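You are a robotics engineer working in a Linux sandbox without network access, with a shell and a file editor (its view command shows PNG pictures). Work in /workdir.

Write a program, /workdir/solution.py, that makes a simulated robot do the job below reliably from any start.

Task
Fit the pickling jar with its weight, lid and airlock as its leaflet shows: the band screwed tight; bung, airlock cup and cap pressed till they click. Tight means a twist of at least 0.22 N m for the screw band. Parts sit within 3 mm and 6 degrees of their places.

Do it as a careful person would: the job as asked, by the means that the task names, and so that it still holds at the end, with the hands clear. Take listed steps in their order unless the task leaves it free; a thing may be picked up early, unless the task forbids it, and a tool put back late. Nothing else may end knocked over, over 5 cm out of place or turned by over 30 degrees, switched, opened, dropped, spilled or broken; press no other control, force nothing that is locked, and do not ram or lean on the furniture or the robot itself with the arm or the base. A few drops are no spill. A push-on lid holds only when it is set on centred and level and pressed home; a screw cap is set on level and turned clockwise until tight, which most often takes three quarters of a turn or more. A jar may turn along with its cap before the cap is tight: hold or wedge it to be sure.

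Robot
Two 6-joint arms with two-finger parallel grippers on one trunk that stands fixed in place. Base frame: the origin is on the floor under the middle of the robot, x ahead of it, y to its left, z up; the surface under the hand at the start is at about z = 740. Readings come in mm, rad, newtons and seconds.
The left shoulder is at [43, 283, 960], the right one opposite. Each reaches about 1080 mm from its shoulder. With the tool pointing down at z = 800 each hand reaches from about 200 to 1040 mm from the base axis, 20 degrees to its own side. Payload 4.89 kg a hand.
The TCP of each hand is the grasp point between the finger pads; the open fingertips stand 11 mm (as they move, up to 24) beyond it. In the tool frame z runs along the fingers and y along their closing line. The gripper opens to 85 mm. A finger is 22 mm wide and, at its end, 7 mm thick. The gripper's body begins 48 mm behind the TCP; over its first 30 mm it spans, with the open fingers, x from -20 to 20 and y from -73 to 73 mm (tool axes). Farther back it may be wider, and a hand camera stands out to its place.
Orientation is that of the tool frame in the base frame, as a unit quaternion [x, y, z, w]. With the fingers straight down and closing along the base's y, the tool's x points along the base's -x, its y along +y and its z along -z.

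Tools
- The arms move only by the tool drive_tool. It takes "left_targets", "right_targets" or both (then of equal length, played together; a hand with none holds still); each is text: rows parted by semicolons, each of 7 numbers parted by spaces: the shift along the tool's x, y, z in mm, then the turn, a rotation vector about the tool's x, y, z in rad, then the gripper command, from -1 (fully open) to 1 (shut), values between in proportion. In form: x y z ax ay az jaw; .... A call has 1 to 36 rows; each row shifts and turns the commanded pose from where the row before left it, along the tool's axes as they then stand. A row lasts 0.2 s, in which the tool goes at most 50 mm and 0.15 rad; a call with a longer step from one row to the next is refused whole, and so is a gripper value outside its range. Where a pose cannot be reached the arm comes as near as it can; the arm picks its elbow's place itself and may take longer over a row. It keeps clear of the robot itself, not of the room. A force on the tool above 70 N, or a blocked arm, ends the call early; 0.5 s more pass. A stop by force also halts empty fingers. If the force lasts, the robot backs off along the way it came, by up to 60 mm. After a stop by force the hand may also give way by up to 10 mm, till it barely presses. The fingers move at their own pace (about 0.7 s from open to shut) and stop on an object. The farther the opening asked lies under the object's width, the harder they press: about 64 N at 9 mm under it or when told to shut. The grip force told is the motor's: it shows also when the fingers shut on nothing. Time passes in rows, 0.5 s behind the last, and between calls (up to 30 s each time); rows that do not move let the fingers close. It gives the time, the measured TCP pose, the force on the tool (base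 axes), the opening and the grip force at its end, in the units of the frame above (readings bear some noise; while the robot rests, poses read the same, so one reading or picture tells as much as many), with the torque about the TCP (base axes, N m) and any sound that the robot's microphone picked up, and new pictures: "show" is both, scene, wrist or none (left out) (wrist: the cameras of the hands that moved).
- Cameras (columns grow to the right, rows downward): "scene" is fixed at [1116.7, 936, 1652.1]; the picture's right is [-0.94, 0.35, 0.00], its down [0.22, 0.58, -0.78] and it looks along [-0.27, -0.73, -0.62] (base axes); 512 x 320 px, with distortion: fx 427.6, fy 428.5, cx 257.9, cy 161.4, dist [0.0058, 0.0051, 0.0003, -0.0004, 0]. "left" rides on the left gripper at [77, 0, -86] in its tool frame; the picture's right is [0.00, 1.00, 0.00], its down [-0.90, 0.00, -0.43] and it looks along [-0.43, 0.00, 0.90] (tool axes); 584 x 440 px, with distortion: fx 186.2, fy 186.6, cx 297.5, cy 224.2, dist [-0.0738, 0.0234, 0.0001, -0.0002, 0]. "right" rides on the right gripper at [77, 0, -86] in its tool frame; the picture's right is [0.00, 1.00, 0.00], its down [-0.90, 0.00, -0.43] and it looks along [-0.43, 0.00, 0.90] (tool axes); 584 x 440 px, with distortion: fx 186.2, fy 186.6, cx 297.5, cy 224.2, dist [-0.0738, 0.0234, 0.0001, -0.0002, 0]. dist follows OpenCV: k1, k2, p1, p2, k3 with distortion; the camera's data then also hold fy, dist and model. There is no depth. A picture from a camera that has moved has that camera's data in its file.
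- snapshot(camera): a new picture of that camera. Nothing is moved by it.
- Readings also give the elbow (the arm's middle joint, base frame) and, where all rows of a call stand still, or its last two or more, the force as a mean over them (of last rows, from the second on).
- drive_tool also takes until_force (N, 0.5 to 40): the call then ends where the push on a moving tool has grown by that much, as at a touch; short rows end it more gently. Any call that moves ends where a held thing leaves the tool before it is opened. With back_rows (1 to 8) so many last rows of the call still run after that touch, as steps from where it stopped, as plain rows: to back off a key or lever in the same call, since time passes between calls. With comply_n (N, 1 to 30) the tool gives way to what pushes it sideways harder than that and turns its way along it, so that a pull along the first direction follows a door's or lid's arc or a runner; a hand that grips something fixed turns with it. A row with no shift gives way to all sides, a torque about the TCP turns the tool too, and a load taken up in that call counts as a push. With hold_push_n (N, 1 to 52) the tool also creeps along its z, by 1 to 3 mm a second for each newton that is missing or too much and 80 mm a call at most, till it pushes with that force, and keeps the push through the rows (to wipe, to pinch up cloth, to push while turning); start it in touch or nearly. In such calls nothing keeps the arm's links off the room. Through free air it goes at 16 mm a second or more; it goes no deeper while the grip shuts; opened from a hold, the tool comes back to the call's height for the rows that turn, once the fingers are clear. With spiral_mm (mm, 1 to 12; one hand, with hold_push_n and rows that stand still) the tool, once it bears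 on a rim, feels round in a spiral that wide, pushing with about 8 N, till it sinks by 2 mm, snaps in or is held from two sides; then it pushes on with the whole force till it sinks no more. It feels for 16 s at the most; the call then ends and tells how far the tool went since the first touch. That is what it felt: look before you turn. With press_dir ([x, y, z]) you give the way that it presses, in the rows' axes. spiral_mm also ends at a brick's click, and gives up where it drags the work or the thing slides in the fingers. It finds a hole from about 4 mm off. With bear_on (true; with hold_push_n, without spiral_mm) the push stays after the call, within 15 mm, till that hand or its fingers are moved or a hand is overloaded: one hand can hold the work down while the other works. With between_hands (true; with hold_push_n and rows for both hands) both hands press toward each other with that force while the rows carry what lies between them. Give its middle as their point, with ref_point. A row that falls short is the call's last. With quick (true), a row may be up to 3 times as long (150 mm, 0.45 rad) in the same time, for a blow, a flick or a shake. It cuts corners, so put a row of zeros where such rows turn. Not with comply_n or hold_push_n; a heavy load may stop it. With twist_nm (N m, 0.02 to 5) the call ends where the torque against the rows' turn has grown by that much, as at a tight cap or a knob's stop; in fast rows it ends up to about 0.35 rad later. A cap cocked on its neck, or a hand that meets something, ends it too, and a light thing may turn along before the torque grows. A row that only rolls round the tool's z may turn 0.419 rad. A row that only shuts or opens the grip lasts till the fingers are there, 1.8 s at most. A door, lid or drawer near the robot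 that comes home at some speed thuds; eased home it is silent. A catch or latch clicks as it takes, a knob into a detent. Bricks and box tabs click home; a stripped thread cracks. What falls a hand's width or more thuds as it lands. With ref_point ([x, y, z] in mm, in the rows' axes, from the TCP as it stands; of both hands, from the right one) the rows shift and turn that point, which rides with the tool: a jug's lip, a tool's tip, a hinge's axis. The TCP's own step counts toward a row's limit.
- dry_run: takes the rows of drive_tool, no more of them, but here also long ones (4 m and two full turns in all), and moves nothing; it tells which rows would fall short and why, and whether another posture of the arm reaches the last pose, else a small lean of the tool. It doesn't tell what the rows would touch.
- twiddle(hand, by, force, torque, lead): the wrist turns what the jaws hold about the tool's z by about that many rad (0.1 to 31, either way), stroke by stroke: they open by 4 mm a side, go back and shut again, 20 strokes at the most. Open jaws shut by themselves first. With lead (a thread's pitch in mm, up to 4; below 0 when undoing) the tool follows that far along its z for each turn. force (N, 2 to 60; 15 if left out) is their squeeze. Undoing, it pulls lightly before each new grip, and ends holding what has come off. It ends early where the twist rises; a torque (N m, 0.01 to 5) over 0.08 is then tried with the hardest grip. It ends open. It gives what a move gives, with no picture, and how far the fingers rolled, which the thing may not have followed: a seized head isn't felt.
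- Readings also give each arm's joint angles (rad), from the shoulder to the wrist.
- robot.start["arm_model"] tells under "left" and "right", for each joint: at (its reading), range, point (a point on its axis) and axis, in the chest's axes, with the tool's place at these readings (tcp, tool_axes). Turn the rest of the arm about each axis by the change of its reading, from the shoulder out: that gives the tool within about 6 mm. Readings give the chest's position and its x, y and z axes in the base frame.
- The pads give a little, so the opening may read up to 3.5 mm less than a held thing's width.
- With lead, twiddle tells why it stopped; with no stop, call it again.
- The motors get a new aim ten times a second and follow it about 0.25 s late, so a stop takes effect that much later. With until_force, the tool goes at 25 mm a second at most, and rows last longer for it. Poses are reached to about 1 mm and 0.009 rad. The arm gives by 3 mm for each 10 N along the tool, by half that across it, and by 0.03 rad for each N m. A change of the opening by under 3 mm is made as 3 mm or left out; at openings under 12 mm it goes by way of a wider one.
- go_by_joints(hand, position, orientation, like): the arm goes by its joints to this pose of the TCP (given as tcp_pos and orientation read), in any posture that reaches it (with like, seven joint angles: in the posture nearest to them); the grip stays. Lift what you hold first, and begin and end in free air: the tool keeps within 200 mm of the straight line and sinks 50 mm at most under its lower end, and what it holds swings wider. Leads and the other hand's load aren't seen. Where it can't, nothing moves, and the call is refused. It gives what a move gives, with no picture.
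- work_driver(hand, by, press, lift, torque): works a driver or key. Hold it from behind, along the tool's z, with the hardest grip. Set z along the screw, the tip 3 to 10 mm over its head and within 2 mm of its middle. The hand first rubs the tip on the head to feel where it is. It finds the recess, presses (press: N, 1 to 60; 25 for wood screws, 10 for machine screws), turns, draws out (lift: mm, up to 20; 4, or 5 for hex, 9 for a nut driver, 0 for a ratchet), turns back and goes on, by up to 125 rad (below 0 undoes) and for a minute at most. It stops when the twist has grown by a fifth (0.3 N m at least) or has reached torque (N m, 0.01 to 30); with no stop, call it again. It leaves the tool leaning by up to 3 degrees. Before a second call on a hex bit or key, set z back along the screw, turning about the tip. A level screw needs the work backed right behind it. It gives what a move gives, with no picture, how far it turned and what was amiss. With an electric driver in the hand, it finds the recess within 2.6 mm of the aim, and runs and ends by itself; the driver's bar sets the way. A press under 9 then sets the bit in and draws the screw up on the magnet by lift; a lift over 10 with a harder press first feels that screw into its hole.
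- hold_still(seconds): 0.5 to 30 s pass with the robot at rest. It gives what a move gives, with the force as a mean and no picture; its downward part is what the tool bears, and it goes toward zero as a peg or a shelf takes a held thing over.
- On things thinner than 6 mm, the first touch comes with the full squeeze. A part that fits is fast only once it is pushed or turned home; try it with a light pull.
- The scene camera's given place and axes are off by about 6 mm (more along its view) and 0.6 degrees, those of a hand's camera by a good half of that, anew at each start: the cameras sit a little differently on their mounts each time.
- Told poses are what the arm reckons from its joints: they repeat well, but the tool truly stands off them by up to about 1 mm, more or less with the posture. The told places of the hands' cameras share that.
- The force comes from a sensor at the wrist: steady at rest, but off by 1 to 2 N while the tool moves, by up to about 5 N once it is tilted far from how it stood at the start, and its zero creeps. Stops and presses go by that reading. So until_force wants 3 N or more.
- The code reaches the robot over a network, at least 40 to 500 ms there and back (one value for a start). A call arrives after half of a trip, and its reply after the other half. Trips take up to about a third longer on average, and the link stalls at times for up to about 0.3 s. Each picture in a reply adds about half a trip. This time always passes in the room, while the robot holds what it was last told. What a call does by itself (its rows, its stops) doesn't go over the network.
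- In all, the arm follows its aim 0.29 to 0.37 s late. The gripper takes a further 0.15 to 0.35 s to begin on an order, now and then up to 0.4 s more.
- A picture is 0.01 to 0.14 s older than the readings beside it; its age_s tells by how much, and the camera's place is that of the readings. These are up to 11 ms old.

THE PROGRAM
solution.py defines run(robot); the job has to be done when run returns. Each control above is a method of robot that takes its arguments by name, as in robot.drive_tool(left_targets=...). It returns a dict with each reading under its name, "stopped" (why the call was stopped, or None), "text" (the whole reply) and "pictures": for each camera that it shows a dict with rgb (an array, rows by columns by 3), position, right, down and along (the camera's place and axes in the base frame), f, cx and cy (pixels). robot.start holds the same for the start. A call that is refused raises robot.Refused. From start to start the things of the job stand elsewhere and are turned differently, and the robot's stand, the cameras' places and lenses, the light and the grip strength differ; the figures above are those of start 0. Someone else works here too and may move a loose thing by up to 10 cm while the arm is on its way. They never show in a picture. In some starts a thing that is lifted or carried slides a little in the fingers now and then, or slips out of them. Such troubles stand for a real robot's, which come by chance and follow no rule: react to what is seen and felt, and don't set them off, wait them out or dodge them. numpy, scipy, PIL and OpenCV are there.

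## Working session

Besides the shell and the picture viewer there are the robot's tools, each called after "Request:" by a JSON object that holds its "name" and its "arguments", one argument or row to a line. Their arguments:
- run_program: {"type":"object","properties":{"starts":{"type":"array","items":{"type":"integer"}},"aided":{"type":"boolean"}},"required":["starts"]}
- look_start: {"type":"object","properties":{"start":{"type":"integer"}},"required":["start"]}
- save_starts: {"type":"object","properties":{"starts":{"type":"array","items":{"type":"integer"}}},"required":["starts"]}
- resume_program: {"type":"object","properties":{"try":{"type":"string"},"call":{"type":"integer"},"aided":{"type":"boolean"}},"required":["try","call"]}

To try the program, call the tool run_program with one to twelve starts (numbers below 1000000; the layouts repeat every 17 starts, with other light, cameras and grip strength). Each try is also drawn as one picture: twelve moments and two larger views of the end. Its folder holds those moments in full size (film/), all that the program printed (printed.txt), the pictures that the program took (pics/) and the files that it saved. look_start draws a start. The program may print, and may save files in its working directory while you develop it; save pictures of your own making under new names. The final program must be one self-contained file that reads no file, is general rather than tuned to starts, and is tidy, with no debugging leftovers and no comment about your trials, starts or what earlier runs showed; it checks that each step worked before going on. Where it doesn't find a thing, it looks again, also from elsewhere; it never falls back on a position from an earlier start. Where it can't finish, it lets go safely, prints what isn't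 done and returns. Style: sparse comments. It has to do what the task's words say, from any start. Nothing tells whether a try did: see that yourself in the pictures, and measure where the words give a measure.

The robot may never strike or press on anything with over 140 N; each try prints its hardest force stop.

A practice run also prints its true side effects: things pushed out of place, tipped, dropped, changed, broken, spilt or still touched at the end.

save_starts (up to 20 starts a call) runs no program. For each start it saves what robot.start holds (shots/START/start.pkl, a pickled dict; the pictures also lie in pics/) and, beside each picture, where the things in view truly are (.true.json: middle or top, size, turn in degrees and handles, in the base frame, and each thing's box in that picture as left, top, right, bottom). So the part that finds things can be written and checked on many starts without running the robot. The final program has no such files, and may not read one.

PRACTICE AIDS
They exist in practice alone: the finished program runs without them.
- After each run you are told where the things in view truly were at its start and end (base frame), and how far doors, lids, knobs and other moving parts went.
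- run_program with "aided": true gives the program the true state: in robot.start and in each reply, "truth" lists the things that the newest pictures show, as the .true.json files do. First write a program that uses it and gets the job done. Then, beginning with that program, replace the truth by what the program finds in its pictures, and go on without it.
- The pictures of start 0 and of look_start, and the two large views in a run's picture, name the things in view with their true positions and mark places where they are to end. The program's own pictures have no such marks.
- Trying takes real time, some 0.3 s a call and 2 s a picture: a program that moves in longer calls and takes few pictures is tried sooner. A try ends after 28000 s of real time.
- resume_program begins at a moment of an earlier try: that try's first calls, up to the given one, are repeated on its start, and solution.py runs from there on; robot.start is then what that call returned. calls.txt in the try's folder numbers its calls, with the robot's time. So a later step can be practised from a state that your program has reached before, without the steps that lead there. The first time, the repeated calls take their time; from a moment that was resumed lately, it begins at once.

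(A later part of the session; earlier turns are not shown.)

View /workdir/v/a.png

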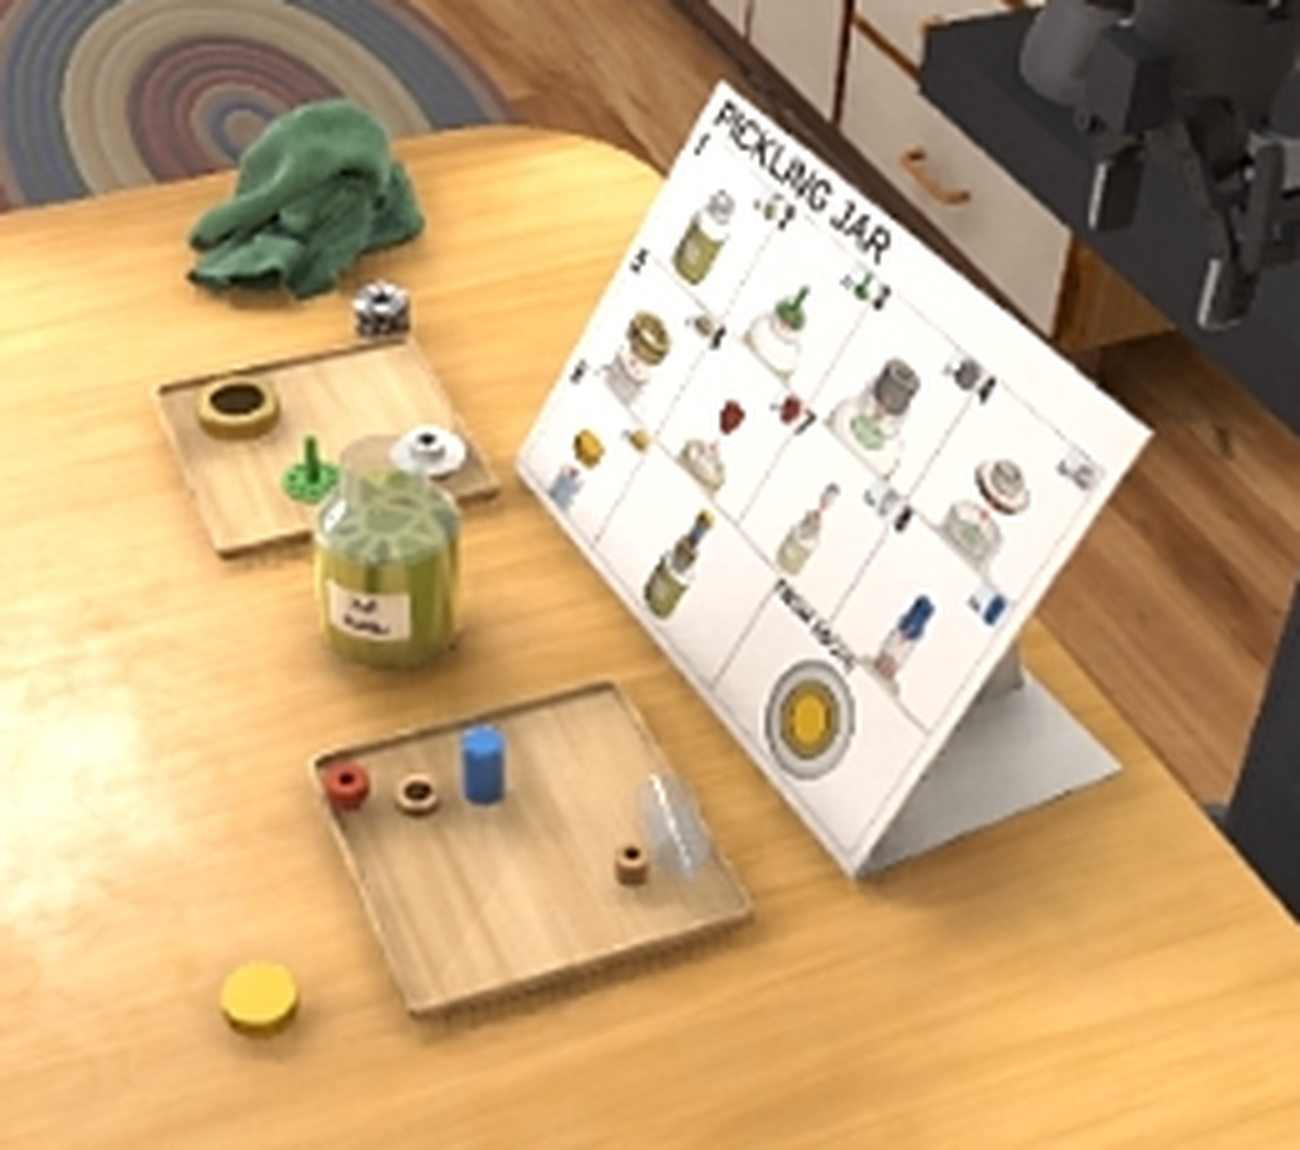

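View /workdir/v/m0.png

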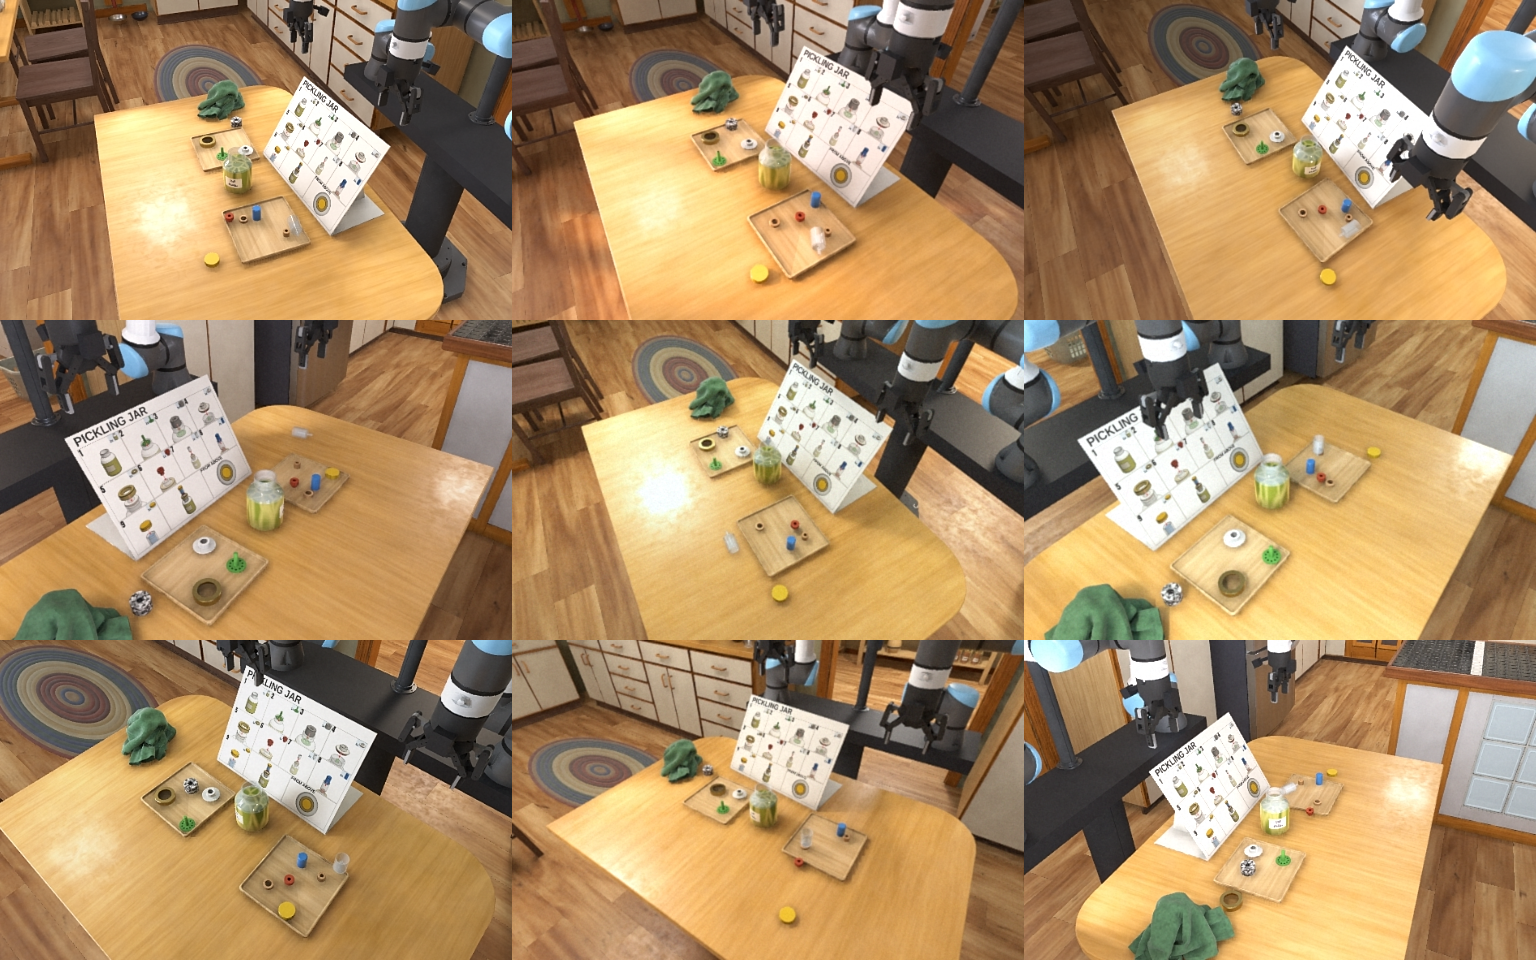

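View /workdir/v/m1.png

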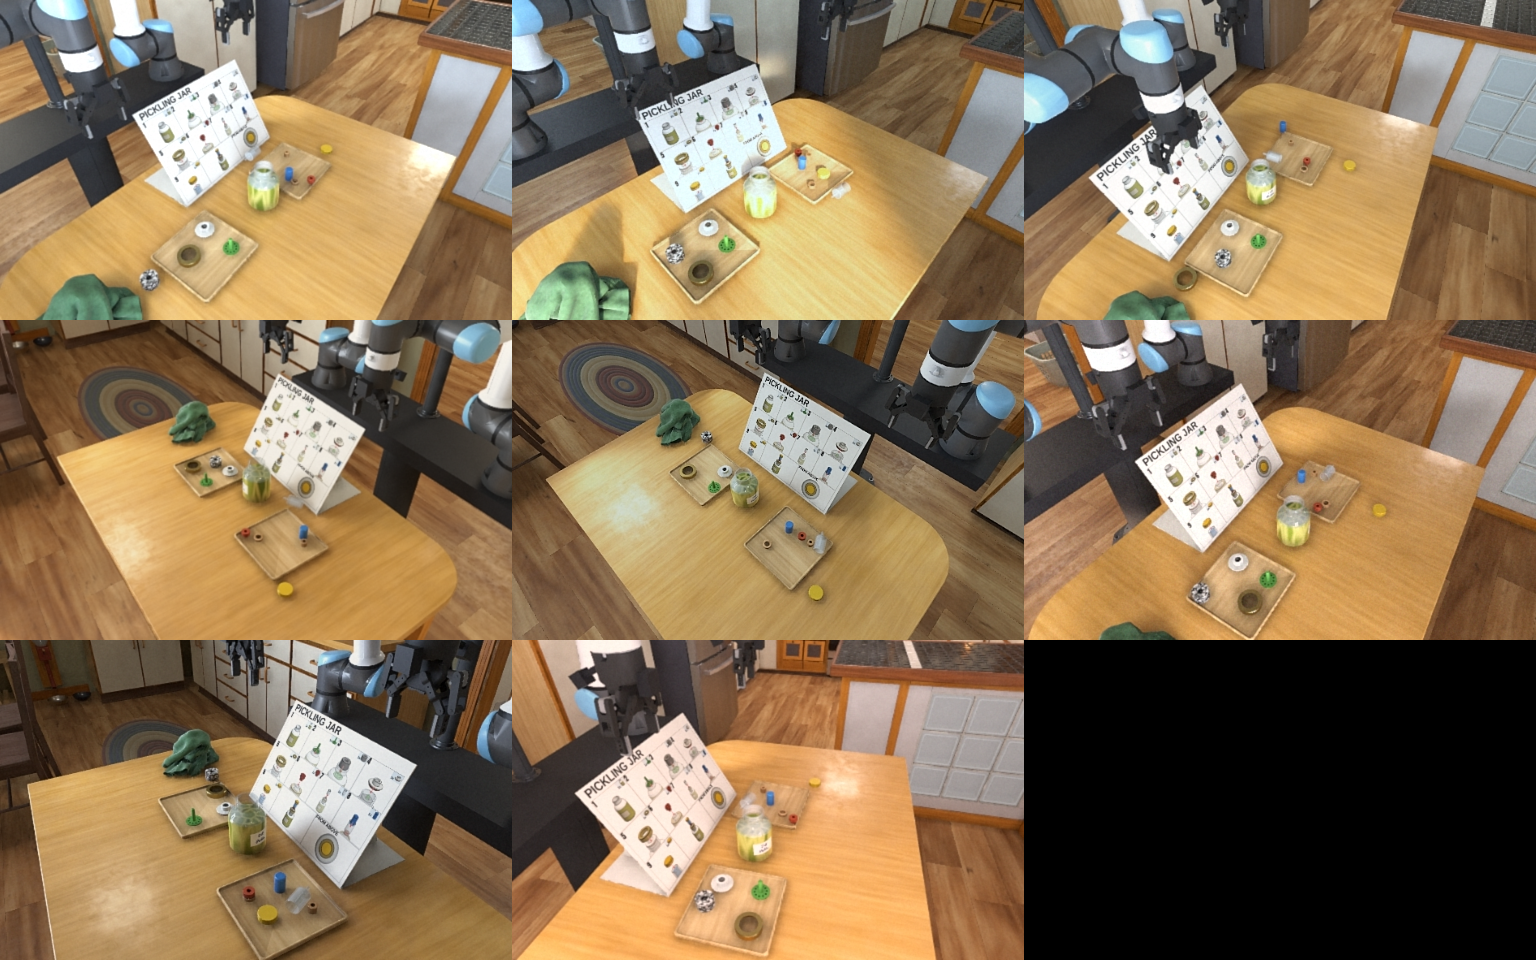

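Request:
{"name": "look_start", "arguments": {
  "start": 5
}}

```text
time_s: 0.0
left_tcp_pos: [654.8, 262.8, 1065.5]
left_orientation: [0.0, 1.0, 0.0, 0.0]
left_wrist_force: [0.0, 0.0, 0.0]
left_torque: [0.0, 0.0, 0.0]
left_grip_width: 85.2
left_grip_force: 0.0
left_joint angles: [0.038, 0.271, 0.0, 1.461, 1.731, 1.571, 0.04]
left_elbow: [173.1, 409.1, 1370.0]
right_tcp_pos: [528.9, -184.3, 1044.2]
right_orientation: [0.0, 1.0, 0.0, 0.0]
right_wrist_force: [0.0, 0.0, 0.0]
right_torque: [0.0, 0.0, 0.0]
right_grip_width: 85.2
right_grip_force: 0.1
right_joint angles: [0.208, 0.066, 0.0, 1.758, 1.824, 1.571, 0.208]
right_elbow: [86.0, -407.1, 1384.0]
chest position: [0.1, -0.0, 960.0]
chest axes: [[1.0, 0.0, 0.0], [0.0, 1.0, 0.0], [0.0, 0.0, 1.0]]
pictures: runs/002_start5/pics/000_scene.png, runs/002_start5/pics/000_right.png, runs/002_start5/pics/000_left.png
```

```bash
cd /workdir; python3 - <<'E'
import pickle,json
for i in range(17):
    d=pickle.load(open(f'shots/{i}/start.pkl','rb'))
    print(i,d['left_tcp_pos'],d['right_tcp_pos'],d['left_orientation'],d['right_orientation'],d['chest position'],d['left_joint angles'],d['right_joint angles'], d['pictures']['left']['f'],d['pictures']['right']['f'],d['pictures']['left']['rgb'].shape,d['pictures']['scene']['rgb'].shape, d['pictures']['scene']['f'], d['pictures']['left']['dist'])
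E
which gcc g++ cc clang; python3 -m pip list 2>/dev/null
```

```text
0 [510.8, 230.3, 1101.8] [532.3, -267.0, 1071.1] [0.0, 1.0, 0.0, 0.0] [-0.001, 1.0, 0.0, 0.001] [0.0, -0.2, 959.9] [0.12, -0.045, 0.0, 1.721, 1.674, 1.571, 0.12] [0.04, -0.017, 0.0, 1.773, 1.756, 1.571, 0.038] 186.2 186.2 (440, 584, 3) (320, 512, 3) 427.6 [-0.0738  0.0234  0.0001 -0.0002  0.    ]
1 [580.9, 182.5, 1083.1] [605.1, -244.3, 1085.6] [0.0, 1.0, 0.0, -0.001] [0.0, 1.0, 0.0, 0.0] [-0.0, 0.1, 960.1] [0.192, 0.162, 0.0, 1.546, 1.709, 1.571, 0.192] [0.075, 0.161, 0.0, 1.543, 1.703, 1.571, 0.075] 186.2 186.2 (440, 584, 3) (320, 512, 3) 329.0 [-0.0738  0.0234  0.0001 -0.0002  0.    ]
2 [635.4, 278.9, 1091.3] [594.6, -336.2, 1067.1] [0.0, 1.0, 0.0, 0.0] [0.0, 1.0, 0.0, 0.0] [-0.1, 0.0, 960.2] [0.012, 0.208, 0.0, 1.471, 1.679, 1.571, 0.012] [-0.094, 0.093, 0.0, 1.669, 1.761, 1.571, -0.094] 186.2 186.2 (440, 584, 3) (320, 512, 3) 318.0 [-0.0738  0.0234  0.0001 -0.0002  0.    ]
3 [669.1, 367.3, 1055.8] [530.7, -179.0, 1117.7] [0.0, 1.0, 0.0, 0.001] [0.0, 1.0, 0.001, 0.0] [-0.0, 0.0, 960.1] [-0.134, 0.264, 0.0, 1.492, 1.758, 1.571, -0.134] [0.216, 0.047, 0.0, 1.587, 1.635, 1.569, 0.216] 186.2 186.2 (440, 584, 3) (320, 512, 3) 409.2 [-0.0738  0.0234  0.0001 -0.0002  0.    ]
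4 [542.1, 248.2, 1037.5] [546.0, -126.3, 1044.4] [0.0, 1.0, -0.001, 0.0] [0.0, 1.0, 0.0, 0.0] [0.2, 0.1, 960.0] [0.077, 0.038, 0.0, 1.805, 1.843, 1.569, 0.077] [0.305, 0.168, 0.0, 1.642, 1.81, 1.571, 0.305] 186.2 186.2 (440, 584, 3) (320, 512, 3) 315.2 [-0.0738  0.0234  0.0001 -0.0002  0.    ]
5 [654.8, 262.8, 1065.5] [528.9, -184.3, 1044.2] [0.0, 1.0, 0.0, 0.0] [0.0, 1.0, 0.0, 0.0] [0.1, -0.0, 960.0] [0.038, 0.271, 0.0, 1.461, 1.731, 1.571, 0.04] [0.208, 0.066, 0.0, 1.758, 1.824, 1.571, 0.208] 186.2 186.2 (440, 584, 3) (320, 512, 3) 392.8 [-0.0738  0.0234  0.0001 -0.0002  0.    ]
6 [532.9, 305.6, 1101.5] [536.4, -162.4, 1096.8] [0.0, 1.0, 0.0, 0.0] [0.0, 1.0, 0.001, 0.001] [-0.0, -0.0, 960.2] [-0.042, -0.052, 0.0, 1.728, 1.676, 1.571, -0.042] [0.246, 0.082, 0.0, 1.604, 1.688, 1.571, 0.246] 186.2 186.2 (440, 584, 3) (320, 512, 3) 383.5 [-0.0738  0.0234  0.0001 -0.0002  0.    ]
7 [661.2, 343.4, 1051.4] [544.4, -133.2, 1114.0] [0.0, 1.0, 0.0, 0.0] [0.0, 1.0, 0.0, 0.0] [0.1, 0.2, 959.9] [-0.096, 0.255, 0.0, 1.517, 1.772, 1.571, -0.096] [0.295, 0.131, 0.0, 1.504, 1.635, 1.571, 0.293] 186.2 186.2 (440, 584, 3) (320, 512, 3) 295.0 [-0.0738  0.0234  0.0001 -0.0002  0.    ]
8 [615.0, 331.6, 1044.9] [525.2, -195.0, 1117.5] [0.0, 1.0, 0.0, 0.0] [0.001, 1.0, 0.002, 0.0] [-0.2, 0.1, 959.9] [-0.082, 0.154, 0.0, 1.656, 1.81, 1.571, -0.082] [0.187, 0.017, 0.0, 1.618, 1.635, 1.567, 0.188] 186.2 186.2 (440, 584, 3) (320, 512, 3) 427.6 [-0.0738  0.0234  0.0001 -0.0002  0.    ]
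9 [578.4, 308.5, 1117.4] [542.9, -140.8, 1034.6] [0.0, 1.0, 0.0, 0.0] [0.0, 1.0, 0.0, 0.0] [-0.2, -0.2, 960.0] [-0.044, 0.051, 0.0, 1.583, 1.635, 1.571, -0.044] [0.283, 0.15, 0.0, 1.688, 1.838, 1.571, 0.283] 186.2 186.2 (440, 584, 3) (320, 512, 3) 344.7 [-0.0738  0.0234  0.0001 -0.0002  0.    ]
10 [656.2, 393.6, 1108.9] [535.4, -165.1, 1032.9] [0.0, 1.0, 0.0, 0.0] [0.0, 1.0, 0.001, -0.001] [-0.1, 0.0, 960.1] [-0.183, 0.215, 0.0, 1.419, 1.634, 1.571, -0.183] [0.241, 0.106, 0.0, 1.742, 1.848, 1.569, 0.241] 186.2 186.2 (440, 584, 3) (320, 512, 3) 330.2 [-0.0738  0.0234  0.0001 -0.0002  0.    ]
11 [513.0, 226.0, 1098.7] [645.4, -210.6, 1031.6] [0.0, 1.0, 0.0, -0.001] [-0.001, 1.0, 0.0, 0.0] [0.0, 0.1, 960.0] [0.129, -0.037, 0.0, 1.719, 1.682, 1.571, 0.127] [0.126, 0.302, 0.0, 1.508, 1.808, 1.571, 0.126] 186.2 186.2 (440, 584, 3) (320, 512, 3) 330.9 [-0.0738  0.0234  0.0001 -0.0002  0.    ]
12 [521.6, 202.4, 1093.2] [518.7, -212.1, 1113.0] [-0.002, 1.0, -0.001, -0.001] [0.0, 1.0, 0.0, 0.0] [0.0, 0.1, 960.0] [0.175, 0.009, 0.0, 1.689, 1.698, 1.569, 0.176] [0.155, -0.014, 0.0, 1.66, 1.648, 1.571, 0.155] 186.2 186.2 (440, 584, 3) (320, 512, 3) 427.6 [-0.0738  0.0234  0.0001 -0.0002  0.    ]
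13 [514.7, 336.9, 1129.7] [535.4, -164.9, 1116.9] [0.0, 1.0, 0.0, -0.001] [0.0, 1.0, 0.001, 0.0] [0.1, 0.1, 960.1] [-0.113, -0.117, 0.0, 1.714, 1.595, 1.571, -0.113] [0.241, 0.073, 0.0, 1.56, 1.635, 1.571, 0.241] 186.2 186.2 (440, 584, 3) (320, 512, 3) 304.9 [-0.0738  0.0234  0.0001 -0.0002  0.    ]
14 [605.5, 274.0, 1080.2] [586.3, -216.7, 1119.2] [0.0, 1.0, 0.0, 0.001] [0.0, 1.0, 0.0, 0.0] [0.0, -0.1, 960.0] [0.023, 0.143, 0.0, 1.578, 1.723, 1.571, 0.023] [0.129, 0.134, 0.0, 1.489, 1.621, 1.571, 0.129] 186.2 186.2 (440, 584, 3) (320, 512, 3) 351.3 [-0.0738  0.0234  0.0001 -0.0002  0.    ]
15 [513.4, 330.9, 1124.8] [589.4, -115.2, 1094.7] [0.0, 1.0, 0.0, 0.0] [0.0, 1.0, 0.0, 0.0] [-0.0, -0.0, 960.1] [-0.099, -0.115, 0.0, 1.726, 1.609, 1.571, -0.099] [0.302, 0.251, 0.0, 1.408, 1.66, 1.571, 0.302] 186.2 186.2 (440, 584, 3) (320, 512, 3) 395.6 [-0.0738  0.0234  0.0001 -0.0002  0.    ]
16 [605.2, 234.9, 1084.0] [551.0, -229.3, 1112.3] [0.0, 1.0, 0.0, 0.0] [0.001, 1.0, 0.001, 0.0] [-0.0, 0.0, 960.0] [0.093, 0.169, 0.0, 1.536, 1.707, 1.571, 0.093] [0.112, 0.044, 0.0, 1.606, 1.649, 1.569, 0.113] 186.2 186.2 (440, 584, 3) (320, 512, 3) 336.3 [-0.0738  0.0234  0.0001 -0.0002  0.    ]which: no gcc in (/usr/local/sbin:/usr/local/bin:/usr/sbin:/usr/bin:/sbin:/bin)
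which: no g++ in (/usr/local/sbin:/usr/local/bin:/usr/sbin:/usr/bin:/sbin:/bin)
which: no cc in (/usr/local/sbin:/usr/local/bin:/usr/sbin:/usr/bin:/sbin:/bin)
which: no clang in (/usr/local/sbin:/usr/local/bin:/usr/sbin:/usr/bin:/sbin:/bin)
```

View /workdir/runs/002_start5/pics/000_scene.png

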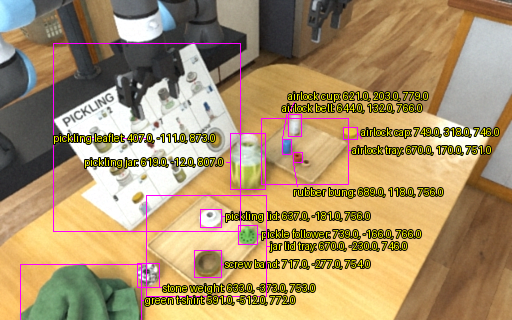

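```bash
cd /workdir; python3 --version; python3 -c "
import pkgutil
print([m.name for m in pkgutil.iter_modules() if 'site-packages' in str(m.module_finder.path) or 'dist-packages' in str(m.module_finder.path)])"; lscpu | head -30
```

```text
Python 3.13.15
['OpenGL', 'PIL', 'absl', 'etils', 'fsspec', 'glfw', 'importlib_resources', 'mujoco', 'numpy', 'scipy', 'typing_extensions', 'zipp']bash: lscpu: command not found
```

```bash
mkdir -p /workdir/dev && cd /workdir && cat > dev/base0.py <<'E'
import numpy as np, pickle, cv2
from scipy.spatial.transform import Rotation as Rot
DOWN=np.array([[-1.,0,0],[0,1,0],[0,0,-1]])
def rz(a): return Rot.from_rotvec([0,0,a]).as_matrix()
def ry(a): return Rot.from_rotvec([0,a,0]).as_matrix()
def rx(a): return Rot.from_rotvec([a,0,0]).as_matrix()
class B:
    def __init__(s,robot):
        s.r=robot; s.last=robot.start; s.jaw={'left':-1,'right':-1}; s.n=0
        s.truth={}
        s.up(robot.start)
    def up(s,r):
        s.last=r
        tr=r.get('truth')
        if tr:
            if isinstance(tr,dict): tr=tr.get('things',[])
            for t in tr: s.truth[t['name']]=t
        return r
    def pose(s,h):
        return np.array(s.last[h+'_tcp_pos'],float),Rot.from_quat(s.last[h+'_orientation']).as_matrix()
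    def rows(s,p0,R0,p1,R1,jaw,step=45,turn=0.14):
        rv=Rot.from_matrix(R0.T@R1).as_rotvec()
        n=max(1,int(np.ceil(max(np.linalg.norm(p1-p0)/step,np.linalg.norm(rv)/turn))))
        out=[];R=R0
        for i in range(n):
            out.append([*(R.T@(p1-p0)/n),*(rv/n),jaw]); R=R@Rot.from_rotvec(rv/n).as_matrix()
        return out
    def send(s,h,rows,**k):
        for i in range(0,len(rows),36):
            r=s.up(s.r.drive_tool(**{h+'_targets':';'.join(' '.join('%.5f'%v for v in x) for x in rows[i:i+36])},**k))
            if r['stopped']: print('stopped',r['stopped']); break
        return r
    def go(s,h,p,R=None,jaw=None,step=45,**k):
        p0,R0=s.pose(h)
        if R is None: R=R0
        if jaw is not None: s.jaw[h]=jaw
        r=s.send(h,s.rows(p0,R0,np.array(p,float),R,s.jaw[h],step),**k)
        q,Q=s.pose(h)
        print('go',h,np.round(p,1),'err',np.round(q-p,1),np.round(Rot.from_matrix(Q@R.T).as_rotvec(),3),'F',r[h+'_wrist_force'],'T',r[h+'_torque'],'w',r[h+'_grip_width'],r[h+'_grip_force'],'t',r['time_s'])
        return r
    def snap(s,c,tag):
        r=s.up(s.r.snapshot(camera=c))
        pickle.dump({k:v for k,v in r.items()},open('s%03d_%s.pkl'%(s.n,tag),'wb')); s.n+=1
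        return r
E
cat dev/base0.py > solution.py; cat >> solution.py <<'E'
CAM=np.array([77,0,-86.]); 
def run(robot):
    b=B(robot)
    print(type(robot.start.get('truth')), robot.start.get('truth'))
    T=b.truth
    L=np.array(T['pickling leaflet']['centre'])
    b.go('left',[700,420,1100],DOWN)
    b.go('right',[700,-300,1150],DOWN)
    R=DOWN@rz(np.pi*0.5)
    b.go('right',[850,-200,1150],R)
    R=DOWN@rz(np.pi*0.95)
    r=b.go('right',[850,-100,1100],R); print(r['text'])
    R=ry(0.55)@DOWN@rz(np.pi*0.95)
    for y in (-110,0,110):
        r=b.go('right',[L[0]+110,L[1]+y,950],R); print(r['text'])
        r=b.snap('right','leaf'); print(r['text'])
    b.go('right',[850,-100,1100],DOWN@rz(np.pi*0.95))
    b.go('right',[850,-200,1100],DOWN@rz(np.pi*0.5))
    b.go('right',[850,-200,1100],DOWN)
    for h,names in (('right',['pickle follower','stone weight','pickling lid','screw band','pickling jar']),('left',['airlock bell','rubber bung','airlock cup','airlock cap'])):
        for n in names:
            t=T[n]; c=np.array(t['centre']); top=t['foot_top_z'][1]
            b.go(h,[c[0],c[1],950],DOWN)
            b.go(h,[c[0]+10,c[1],top+20],DOWN); b.snap(h,n.split()[1])
            b.go(h,[c[0]+70,c[1],top+20],DOWN); b.snap(h,n.split()[1])
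            b.go(h,[c[0]+70,c[1],950],DOWN)
        b.go(h,[800,-300 if h=='right' else 300,1100],DOWN)
E
```

```text
(no output)
```

Request:
{"name": "run_program", "arguments": {
  "starts": [0],
  "aided": true
}}

```text
start 0: the program crashed; ended at 11 s after 6 calls; force stops 0; side effects: none; picture: runs/003_start0/film.png
truly, at the start (base frame, mm): pickling jar middle [833.0, -32.0, 807.0], turned 142.0 degrees; pickle follower middle [839.0, -184.0, 766.0], turned -67.0 degrees; stone weight middle [732.0, -358.0, 753.0], turned 22.0 degrees; pickling lid middle [757.0, -179.0, 756.0], turned 157.0 degrees; airlock bell middle [828.0, 128.0, 766.0], turned -126.0 degrees; screw band middle [867.0, -277.0, 754.0], turned 0.0 degrees; rubber bung middle [905.0, 110.0, 756.0], turned 129.0 degrees; airlock cup middle [745.0, 214.0, 763.0], turned -10.0 degrees; airlock cap middle [991.0, 229.0, 746.0], turned -130.0 degrees; pickling leaflet middle [585.0, 43.0, 873.0], turned 96.0 degrees; jar lid tray middle [820.0, -230.0, 746.0], turned 90.0 degrees; green t-shirt middle [741.0, -512.0, 772.0], its own corners (two of the hem, then the upper outer ends) [[745.0, -591.0, 741.0], [737.0, -519.0, 741.0], [839.0, -463.0, 741.0], [664.0, -567.0, 741.0]], the middle of its top edge [763.0, -428.0, 745.0], 21% lying open
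truly, at the end (base frame, mm): pickling jar middle [833.0, -32.0, 807.0], turned 142.0 degrees; pickle follower middle [839.0, -184.0, 766.0], turned -67.0 degrees; stone weight middle [732.0, -358.0, 753.0], turned 22.0 degrees; pickling lid middle [757.0, -179.0, 756.0], turned 157.0 degrees; airlock bell middle [828.0, 128.0, 766.0], turned -126.0 degrees; screw band middle [867.0, -277.0, 754.0], turned 0.0 degrees; rubber bung middle [905.0, 110.0, 756.0], turned 129.0 degrees; airlock cup middle [745.0, 214.0, 763.0], turned -10.0 degrees; airlock cap middle [991.0, 229.0, 746.0], turned -130.0 degrees; pickling leaflet middle [585.0, 43.0, 873.0], turned 96.0 degrees; jar lid tray middle [820.0, -230.0, 746.0], turned 90.0 degrees; airlock tray middle [820.0, 170.0, 751.0], turned 90.0 degrees

left_torque: [0.07, 0.06, 0.03]
left_grip_width: 85.3
left_grip_force: 0.0
left_joint angles: [-0.211, 0.321, 0.0, 1.304, 1.625, 1.571, -0.211]
left_elbow: [193.0, 441.0, 1362.9]
right_tcp_pos: [839.5, -174.9, 1132.7]
right_orientation: [0.826, 0.564, 0.003, 0.002]
right_wrist_force: [0.0, 0.1, 0.2]
right_torque: [0.01, -0.01, 0.01]
right_grip_width: 85.3
right_grip_force: 0.1
right_joint angles: [0.141, 1.03, 0.0, 0.019, 1.058, 1.573, 2.082]
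right_elbow: [419.9, -361.8, 1179.3]
right hand out of reach, approached as far as the arm can: row 4 (row 4: joint 3 at its end (1 is at the shoulder); short by 6.0 mm and 0.07 rad)
right joints allow a turn about the tool's z of: [0.873, -5.061]
chest position: [0.0, -0.2, 959.9]
chest axes: [[1.0, 0.0, 0.0], [0.0, 1.0, 0.0], [0.0, 0.0, 1.0]]
go right [695. -67. 950.] err [ 20.1 -15.8  25.1] [ 0.047 -0.066  0.15 ] F [0.5, -0.3, 0.3] T [0.04, 0.05, -0.04] w 85.3 0.0 t 10.6
time_s: 10.6
left_tcp_pos: [699.7, 419.8, 1099.9]
left_orientation: [0.0, 1.0, 0.0, 0.0]
left_wrist_force: [0.2, -0.6, 0.0]
left_torque: [0.1, 0.02, 0.02]
left_grip_width: 85.3
left_grip_force: 0.0
left_joint angles: [-0.211, 0.321, 0.0, 1.304, 1.625, 1.571, -0.211]
left_elbow: [193.0, 441.0, 1362.9]
right_tcp_pos: [715.1, -82.8, 975.1]
right_orientation: [0.959, 0.154, -0.238, -0.021]
right_wrist_force: [0.5, -0.3, 0.3]
right_torque: [0.04, 0.05, -0.04]
right_grip_width: 85.3
right_grip_force: 0.0
right_joint angles: [0.264, 0.972, 0.0, 0.506, 1.004, 1.484, 3.065]
right_elbow: [396.7, -322.1, 1198.9]
right hand out of reach, approached as far as the arm can: row 8 (row 8: joint 6 at its end (1 is at the shoulder); short by 8.0 mm and 0.035 rad)
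right joints allow a turn about the tool's z of: [0.0, -6.109]
chest position: [0.1, -0.2, 959.9]
chest axes: [[1.0, 0.0, -0.0001], [0.0, 1.0, 0.0001], [0.0001, -0.0001, 1.0]]
taken
Traceback (most recent call last):
  File "solution.py", line 59, in run
    r=b.go('right',[L[0]+110,L[1]+y,950],R); print(r['text'])
  File "solution.py", line 34, in go
    p0,R0=s.pose(h)
          ~~~~~~^^^
  File "solution.py", line 20, in pose
    return np.array(s.last[h+'_tcp_pos'],float),Rot.from_quat(s.last[h+'_orientation']).as_matrix()
                    ~~~~~~^^^^^^^^^^^^^^
KeyError: 'right_tcp_pos'
```

```bash
cd /workdir && sed -i "s/        s.last=r$/        if 'left_tcp_pos' in r: s.last=r/" dev/base0.py && cat dev/base0.py > solution.py; cat >> solution.py <<'E'
CAM=np.array([77,0,-86.]); 
def run(robot):
    b=B(robot)
    T=b.truth
    L=np.array(T['pickling leaflet']['centre'])
    b.go('left',[700,420,1100],DOWN)
    b.go('right',[700,-300,1080],DOWN)
    R=DOWN@rz(-np.pi*0.5)
    b.go('right',[780,-200,1050],R)
    R=DOWN@rz(-np.pi)
    r=b.go('right',[760,-100,1000],R); print(r['text'])
    R=ry(0.3)@DOWN@rz(-np.pi)
    for y,z in ((-110,940),(0,940),(110,940)):
        r=b.go('right',[L[0]+60,L[1]+y,z],R); 
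        r=b.snap('right','leaf'); print(r.keys())
    b.go('right',[760,-100,1000],DOWN@rz(-np.pi))
    b.go('right',[780,-200,1050],DOWN@rz(-np.pi*0.5))
    b.go('right',[780,-200,1050],DOWN)
    for h,names in (('right',['pickle follower','stone weight','pickling lid','screw band','pickling jar']),('left',['airlock bell','rubber bung','airlock cup','airlock cap'])):
        for n in names:
            t=T[n]; c=np.array(t['centre']); top=t['foot_top_z'][1]
            b.go(h,[c[0],c[1],920],DOWN)
            b.go(h,[c[0]+10,c[1],top+20],DOWN); b.snap(h,n.split()[1])
            b.go(h,[c[0]+70,c[1],top+20],DOWN); b.snap(h,n.split()[1])
            b.go(h,[c[0]+70,c[1],920],DOWN)
        b.go(h,[800,-300 if h=='right' else 300,1000],DOWN)
E
```

```text
(no output)
```

Request:
{"name": "run_program", "arguments": {
  "starts": [0],
  "aided": true
}}

```text
start 0: the program ran to its end; ended at 83 s after 69 calls; force stops 0; side effects: none; picture: runs/004_start0/film.png
truly, at the start (base frame, mm): pickling jar middle [833.0, -32.0, 807.0], turned 142.0 degrees; pickle follower middle [839.0, -184.0, 766.0], turned -67.0 degrees; stone weight middle [732.0, -358.0, 753.0], turned 22.0 degrees; pickling lid middle [757.0, -179.0, 756.0], turned 157.0 degrees; airlock bell middle [828.0, 128.0, 766.0], turned -126.0 degrees; screw band middle [867.0, -277.0, 754.0], turned 0.0 degrees; rubber bung middle [905.0, 110.0, 756.0], turned 129.0 degrees; airlock cup middle [745.0, 214.0, 763.0], turned -10.0 degrees; airlock cap middle [991.0, 229.0, 746.0], turned -130.0 degrees; pickling leaflet middle [585.0, 43.0, 873.0], turned 96.0 degrees; jar lid tray middle [820.0, -230.0, 746.0], turned 90.0 degrees; green t-shirt middle [741.0, -512.0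, 772.0], its own corners (two of the hem, then the upper outer ends) [[745.0, -591.0, 741.0], [737.0, -519.0, 741.0], [839.0, -463.0, 741.0], [664.0, -567.0, 741.0]], the middle of its top edge [763.0, -428.0, 745.0], 21% lying open
truly, at the end (base frame, mm): pickling jar middle [833.0, -32.0, 807.0], turned 142.0 degrees; pickle follower middle [880.0, -213.0, 766.0], turned -67.0 degrees; stone weight middle [732.0, -358.0, 753.0], turned 22.0 degrees; pickling lid middle [757.0, -179.0, 756.0], turned 157.0 degrees; airlock bell middle [828.0, 128.0, 766.0], turned -126.0 degrees; screw band middle [867.0, -277.0, 754.0], turned 0.0 degrees; rubber bung middle [905.0, 110.0, 756.0], turned 129.0 degrees; airlock cup middle [745.0, 214.0, 763.0], turned -10.0 degrees; airlock cap middle [991.0, 229.0, 746.0], turned -130.0 degrees; jar lid tray middle [820.0, -230.0, 746.0], turned 90.0 degrees; airlock tray middle [820.0, 170.0, 751.0], turned 90.0 degrees; green t-shirt middle [741.0, -512.0, 772.0], its own corners (two of the hem, then the upper outer ends) [[745.0, -591.0, 741.0], [737.0, -519.0, 741.0], [839.0, -463.0, 741.0], [664.0, -567.0, 741.0]], the middle of its top edge [763.0, -428.0, 745.0], 21% lying open; pickling leaflet middle [592.0, 45.0, 873.0], turned 94.0 degrees
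 err [-20.7  -0.3   0.1] [ 0.004 -0.008 -0.004] F [-0.4, 0.3, 0.3] T [-0.05, -0.04, 0.0] w 85.3 0.0 t 52.6
go right [903. -32. 920.] err [-20.6  -1.8 -23.3] [ 0.004 -0.008 -0.004] F [0.4, 0.5, -0.1] T [-0.07, 0.08, -0.01] w 85.3 0.1 t 53.6
go right [ 800 -300 1000] err [1.5 1.1 0.1] [ 0.002  0.002 -0.002] F [-0.5, 0.8, 0.1] T [-0.12, -0.05, -0.01] w 85.3 0.0 t 56.7
go left [828. 128. 920.] err [0.5 1.3 0.3] [0. 0. 0.] F [0.4, 0.0, -0.1] T [-0.02, 0.06, 0.03] w 85.3 0.1 t 60.2
go left [838. 128. 807.] err [-0.5 -0.9  0.1] [0. 0. 0.] F [0.5, -0.1, 0.0] T [0.01, 0.05, 0.05] w 85.3 0.1 t 62.4
go left [898. 128. 807.] err [-0.1  0.4  0.1] [0.    0.002 0.   ] F [0.4, 0.0, 0.2] T [0.0, 0.03, -0.01] w 85.3 0.1 t 63.6
go left [898. 128. 920.] err [-0.4 -0.5 -1.1] [0. 0. 0.] F [0.3, -0.3, -0.4] T [0.02, 0.04, 0.01] w 85.3 0.1 t 65.0
go left [905. 110. 920.] err [ 0.6 -0.6  0.9] [0. 0. 0.] F [0.2, -0.1, 0.3] T [0.04, 0.04, 0.02] w 85.3 0.1 t 66.1
go left [915. 110. 787.] err [ 0.1  0.5 -0.2] [0.    0.002 0.   ] F [0.5, -0.3, 0.1] T [0.05, 0.06, 0.03] w 85.3 0.1 t 67.4
go left [975. 110. 787.] err [-42.1   0.7  -0.3] [-0.004 -0.008  0.   ] F [0.5, -0.1, -0.2] T [0.0, 0.06, 0.04] w 85.3 0.0 t 68.4
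go left [975. 110. 920.] err [ -42.     1.8 -128.4] [-0.004 -0.008  0.   ] F [0.3, -0.3, -0.3] T [0.02, 0.03, 0.01] w 85.3 0.0 t 69.4
go left [745. 214. 920.] err [-0.2  0.  -0.3] [-0.004 -0.006  0.   ] F [0.3, 0.0, 0.1] T [0.0, 0.03, 0.02] w 85.3 0.0 t 71.5
go left [755. 214. 803.] err [-0.4  0.7  0.2] [0.008 0.002 0.   ] F [0.2, -0.3, 0.0] T [0.03, 0.03, 0.03] w 85.3 0.1 t 72.8
go left [815. 214. 803.] err [-0.3 -0.6 -0.4] [-0.002  0.004  0.   ] F [0.3, -0.3, 0.3] T [0.01, 0.01, 0.02] w 85.3 0.2 t 74.0
go left [815. 214. 920.] err [0.1 0.1 0.2] [-0.004 -0.004  0.   ] F [0.4, 0.1, -0.1] T [-0.03, 0.06, 0.01] w 85.3 0.0 t 75.4
go left [991. 229. 920.] err [-50.3  -3.7   0.3] [-0.004 -0.004  0.   ] F [0.6, -0.4, 0.0] T [0.04, 0.09, 0.01] w 85.3 0.0 t 77.1
go left [1001.  229.  773.] err [-54.6  -3.2 128.3] [-0.004 -0.006  0.   ] F [0.5, -0.3, -0.1] T [0.01, 0.07, 0.02] w 85.3 0.0 t 78.0
go left [1061.  229.  773.] err [-112.    -2.4  124.2] [ 0.002 -0.01   0.   ] F [0.6, 0.1, 0.3] T [-0.03, 0.1, 0.02] w 85.3 0.0 t 79.0
go left [1061.  229.  920.] err [-111.4   -1.9  -22.9] [ 0.002 -0.012  0.   ] F [0.4, 0.0, 0.3] T [-0.02, 0.04, 0.01] w 85.3 0.0 t 79.9
go left [ 800  300 1000] err [ 0.3  0.9 -1.7] [-0.006 -0.004  0.   ] F [0.3, -0.6, 0.0] T [0.07, 0.03, 0.0] w 85.3 0.1 t 82.7
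```

```bash
cd /workdir/runs/004_start0; ls . pics film | head -120; grep -n "^go\|stopp" printed.txt | head -40; head -12 calls.txt | cut -c1-200
```

```text
.:
calls.txt
film
film.png
pics
printed.txt
s000_leaf.pkl
s001_leaf.pkl
s002_leaf.pkl
s003_follower.pkl
s004_follower.pkl
s005_weight.pkl
s006_weight.pkl
s007_lid.pkl
s008_lid.pkl
s009_band.pkl
s010_band.pkl
s011_jar.pkl
s012_jar.pkl
s013_bell.pkl
s014_bell.pkl
s015_bung.pkl
s016_bung.pkl
s017_cup.pkl
s018_cup.pkl
s019_cap.pkl
s020_cap.pkl
solution.py

film:
00_0s.png
01_7s.png
02_21s.png
03_27s.png
04_32s.png
05_39s.png
06_50s.png
07_57s.png
08_62s.png
09_67s.png
10_78s.png
11_83s.png

pics:
000_left.json
000_left.png
000_right.json
000_right.png
000_scene.json
000_scene.png
007_right.json
007_right.png
010_right.json
010_right.png
012_right.json
012_right.png
020_right.json
020_right.png
022_right.json
022_right.png
027_right.json
027_right.png
029_right.json
029_right.png
034_right.json
034_right.png
036_right.json
036_right.png
041_right.json
041_right.png
043_right.json
043_right.png
048_right.json
048_right.png
050_right.json
050_right.png
057_left.json
057_left.png
059_left.json
059_left.png
063_left.json
063_left.png
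066_left.json
066_left.png
071_left.json
071_left.png
073_left.json
073_left.png
078_left.json
078_left.png
080_left.json
080_left.png
1:go left [ 700  420 1100] err [-0.3 -0.2  0. ] [-0.002  0.002  0.   ] F [0.4, -0.1, -0.1] T [0.01, 0.06, 0.02] w 85.3 0.0 t 1.9
2:go right [ 700 -300 1080] err [ 0.  -0.2 -0.1] [0.    0.002 0.002] F [-0.1, -0.2, -0.2] T [0.04, -0.02, 0.0] w 85.3 0.0 t 3.4
3:go right [ 780 -200 1050] err [ 0.5  0.  -0.6] [ 0.003 -0.    -0.003] F [-0.3, 0.2, 0.0] T [-0.03, -0.05, 0.01] w 85.3 0.1 t 6.5
4:go right [ 760 -100 1000] err [0.1 0.  0. ] [-0.008  0.002  0.   ] F [-0.3, -0.2, 0.1] T [0.05, -0.04, -0.01] w 85.3 0.1 t 9.6
25:go right [645. -67. 940.] err [-0.3  0.   0.4] [ 0.002 -0.005 -0.   ] F [0.2, 0.2, 0.3] T [-0.02, 0.04, 0.0] w 85.3 0.0 t 11.0
26:dict_keys(['stopped', 'text', 'taken', 'truth', 'pictures'])
27:go right [645.  43. 940.] err [ 0.9 -0.5  0.3] [ 0.002 -0.003  0.002] F [0.4, 0.3, 0.5] T [-0.04, 0.05, 0.0] w 85.3 0.0 t 13.3
28:dict_keys(['stopped', 'text', 'taken', 'truth', 'pictures'])
29:go right [645. 153. 940.] err [0.3 0.  0.3] [ 0.004  0.003 -0.001] F [-0.2, 0.7, 0.7] T [-0.07, -0.07, 0.02] w 85.3 0.0 t 14.7
30:dict_keys(['stopped', 'text', 'taken', 'truth', 'pictures'])
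31:go right [ 760 -100 1000] err [ 0.2 -0.5  1.2] [0.    0.004 0.   ] F [-0.2, 0.7, -0.3] T [-0.1, -0.02, -0.02] w 85.3 0.0 t 17.0
32:go right [ 780 -200 1050] err [-1.1  2.  -0.4] [-0.006  0.003  0.   ] F [-0.5, 0.0, 0.1] T [0.0, -0.07, 0.0] w 85.3 0.1 t 21.0
33:go right [ 780 -200 1050] err [-0.1 -0.9  0. ] [ 0.002 -0.002 -0.004] F [-0.4, 0.3, -0.1] T [-0.04, -0.04, -0.02] w 85.3 0.0 t 24.1
34:go right [ 839. -184.  920.] err [-0.3  0.7  0. ] [ 0.002  0.    -0.002] F [0.3, 0.5, 0.1] T [-0.09, 0.04, -0.01] w 85.3 0.1 t 25.6
35:go right [ 849. -184.  807.] err [ 0.4  0.  -0.2] [0.002 0.    0.006] F [-0.3, 0.2, -0.7] T [-0.02, -0.05, 0.02] w 85.3 0.0 t 26.9
36:go right [ 909. -184.  807.] err [ 0.3 -0.3  0.9] [ 0.002  0.    -0.002] F [0.1, 0.5, -0.3] T [-0.06, 0.01, -0.02] w 85.3 0.0 t 28.1
37:go right [ 909. -184.  920.] err [-0.3  0.1  0.1] [-0.006 -0.002 -0.002] F [0.0, -0.2, -0.8] T [0.05, -0.01, -0.01] w 85.3 0.1 t 29.5
38:go right [ 732. -358.  920.] err [ 1.6  0.5 -0.8] [ 0.     0.004 -0.002] F [-0.3, 0.0, -0.2] T [0.01, -0.03, 0.0] w 85.3 0.0 t 32.4
39:go right [ 742. -358.  786.] err [ 0.1 -0.9 -0.1] [-0.004 -0.002  0.006] F [0.0, 0.0, 0.5] T [0.0, 0.01, 0.02] w 85.3 0.1 t 34.6
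40:go right [ 802. -358.  786.] err [-0.7  0.1  0.6] [ 0.006  0.    -0.002] F [-0.5, 0.5, -0.2] T [-0.07, -0.08, 0.0] w 85.3 0.1 t 35.8
41:go right [ 802. -358.  920.] err [-0.3  0.3  0.3] [-0.004 -0.002 -0.002] F [-0.2, 0.2, 0.2] T [-0.04, -0.02, -0.01] w 85.3 0.1 t 37.1
42:go right [ 757. -179.  920.] err [-0.2 -0.4  0.3] [ 0.002  0.002 -0.002] F [0.1, -0.1, -0.2] T [0.01, 0.01, 0.01] w 85.3 0.1 t 38.8
43:go right [ 767. -179.  787.] err [0.3 0.3 0.1] [ 0.    -0.002  0.004] F [-0.2, -0.1, 0.1] T [0.03, -0.02, 0.01] w 85.3 0.0 t 40.1
44:go right [ 827. -179.  787.] err [-0.7 -0.2  0.1] [0.    0.    0.004] F [-0.6, 0.2, 0.0] T [-0.01, -0.09, 0.02] w 85.3 0.1 t 41.3
45:go right [ 827. -179.  920.] err [ 0.1 -0.4  0.5] [ 0.    -0.002 -0.006] F [-0.1, 0.1, -0.5] T [-0.02, 0.0, -0.02] w 85.3 0.1 t 42.7
46:go right [ 867. -277.  920.] err [ 1.   0.5 -0.6] [0.    0.002 0.004] F [0.1, 0.2, 0.0] T [-0.04, 0.02, -0.01] w 85.3 0.0 t 44.0
47:go right [ 877. -277.  782.] err [-0.7  0.2  0.1] [-0.002  0.    -0.004] F [-0.1, 0.0, 0.4] T [0.0, -0.02, 0.0] w 85.3 0.1 t 45.7
48:go right [ 937. -277.  782.] err [-0.1  0.3  0.4] [-0.002  0.002  0.004] F [-0.5, 0.1, -0.2] T [-0.01, -0.08, 0.01] w 85.3 0.0 t 46.9
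49:go right [ 937. -277.  920.] err [ 0.5 -1.3 -0.4] [ 0.006 -0.008 -0.006] F [-0.6, 0.8, 0.2] T [-0.09, -0.08, -0.01] w 85.3 0.0 t 48.5
50:go right [833. -32. 920.] err [-1.5  0.2  0.2] [0.    0.008 0.004] F [-0.1, 0.7, 0.3] T [-0.07, -0.02, 0.0] w 85.3 0.1 t 50.4
51:go right [843. -32. 895.] err [ 0.6  0.1 -0.1] [-0.004  0.     0.004] F [-0.4, 0.2, -0.2] T [-0.02, -0.05, 0.02] w 85.3 0.0 t 51.4
52:go right [903. -32. 895.] err [-20.7  -0.3   0.1] [ 0.004 -0.008 -0.004] F [-0.4, 0.3, 0.3] T [-0.05, -0.04, 0.0] w 85.3 0.0 t 52.6
53:go right [903. -32. 920.] err [-20.6  -1.8 -23.3] [ 0.004 -0.008 -0.004] F [0.4, 0.5, -0.1] T [-0.07, 0.08, -0.01] w 85.3 0.1 t 53.6
54:go right [ 800 -300 1000] err [1.5 1.1 0.1] [ 0.002  0.002 -0.002] F [-0.5, 0.8, 0.1] T [-0.12, -0.05, -0.01] w 85.3 0.0 t 56.7
55:go left [828. 128. 920.] err [0.5 1.3 0.3] [0. 0. 0.] F [0.4, 0.0, -0.1] T [-0.02, 0.06, 0.03] w 85.3 0.1 t 60.2
56:go left [838. 128. 807.] err [-0.5 -0.9  0.1] [0. 0. 0.] F [0.5, -0.1, 0.0] T [0.01, 0.05, 0.05] w 85.3 0.1 t 62.4
57:go left [898. 128. 807.] err [-0.1  0.4  0.1] [0.    0.002 0.   ] F [0.4, 0.0, 0.2] T [0.0, 0.03, -0.01] w 85.3 0.1 t 63.6
58:go left [898. 128. 920.] err [-0.4 -0.5 -1.1] [0. 0. 0.] F [0.3, -0.3, -0.4] T [0.02, 0.04, 0.01] w 85.3 0.1 t 65.0
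59:go left [905. 110. 920.] err [ 0.6 -0.6  0.9] [0. 0. 0.] F [0.2, -0.1, 0.3] T [0.04, 0.04, 0.02] w 85.3 0.1 t 66.1
60:go left [915. 110. 787.] err [ 0.1  0.5 -0.2] [0.    0.002 0.   ] F [0.5, -0.3, 0.1] T [0.05, 0.06, 0.03] w 85.3 0.1 t 67.4
1 1.9 s drive_tool
2 3.4 s drive_tool
3 6.5 s drive_tool
4 9.6 s drive_tool
5 11.0 s drive_tool
6 11.1 s snapshot
7 13.3 s drive_tool
8 13.4 s snapshot
9 14.7 s drive_tool
10 14.8 s snapshot
11 17.0 s drive_tool
12 21.0 s drive_tool
```

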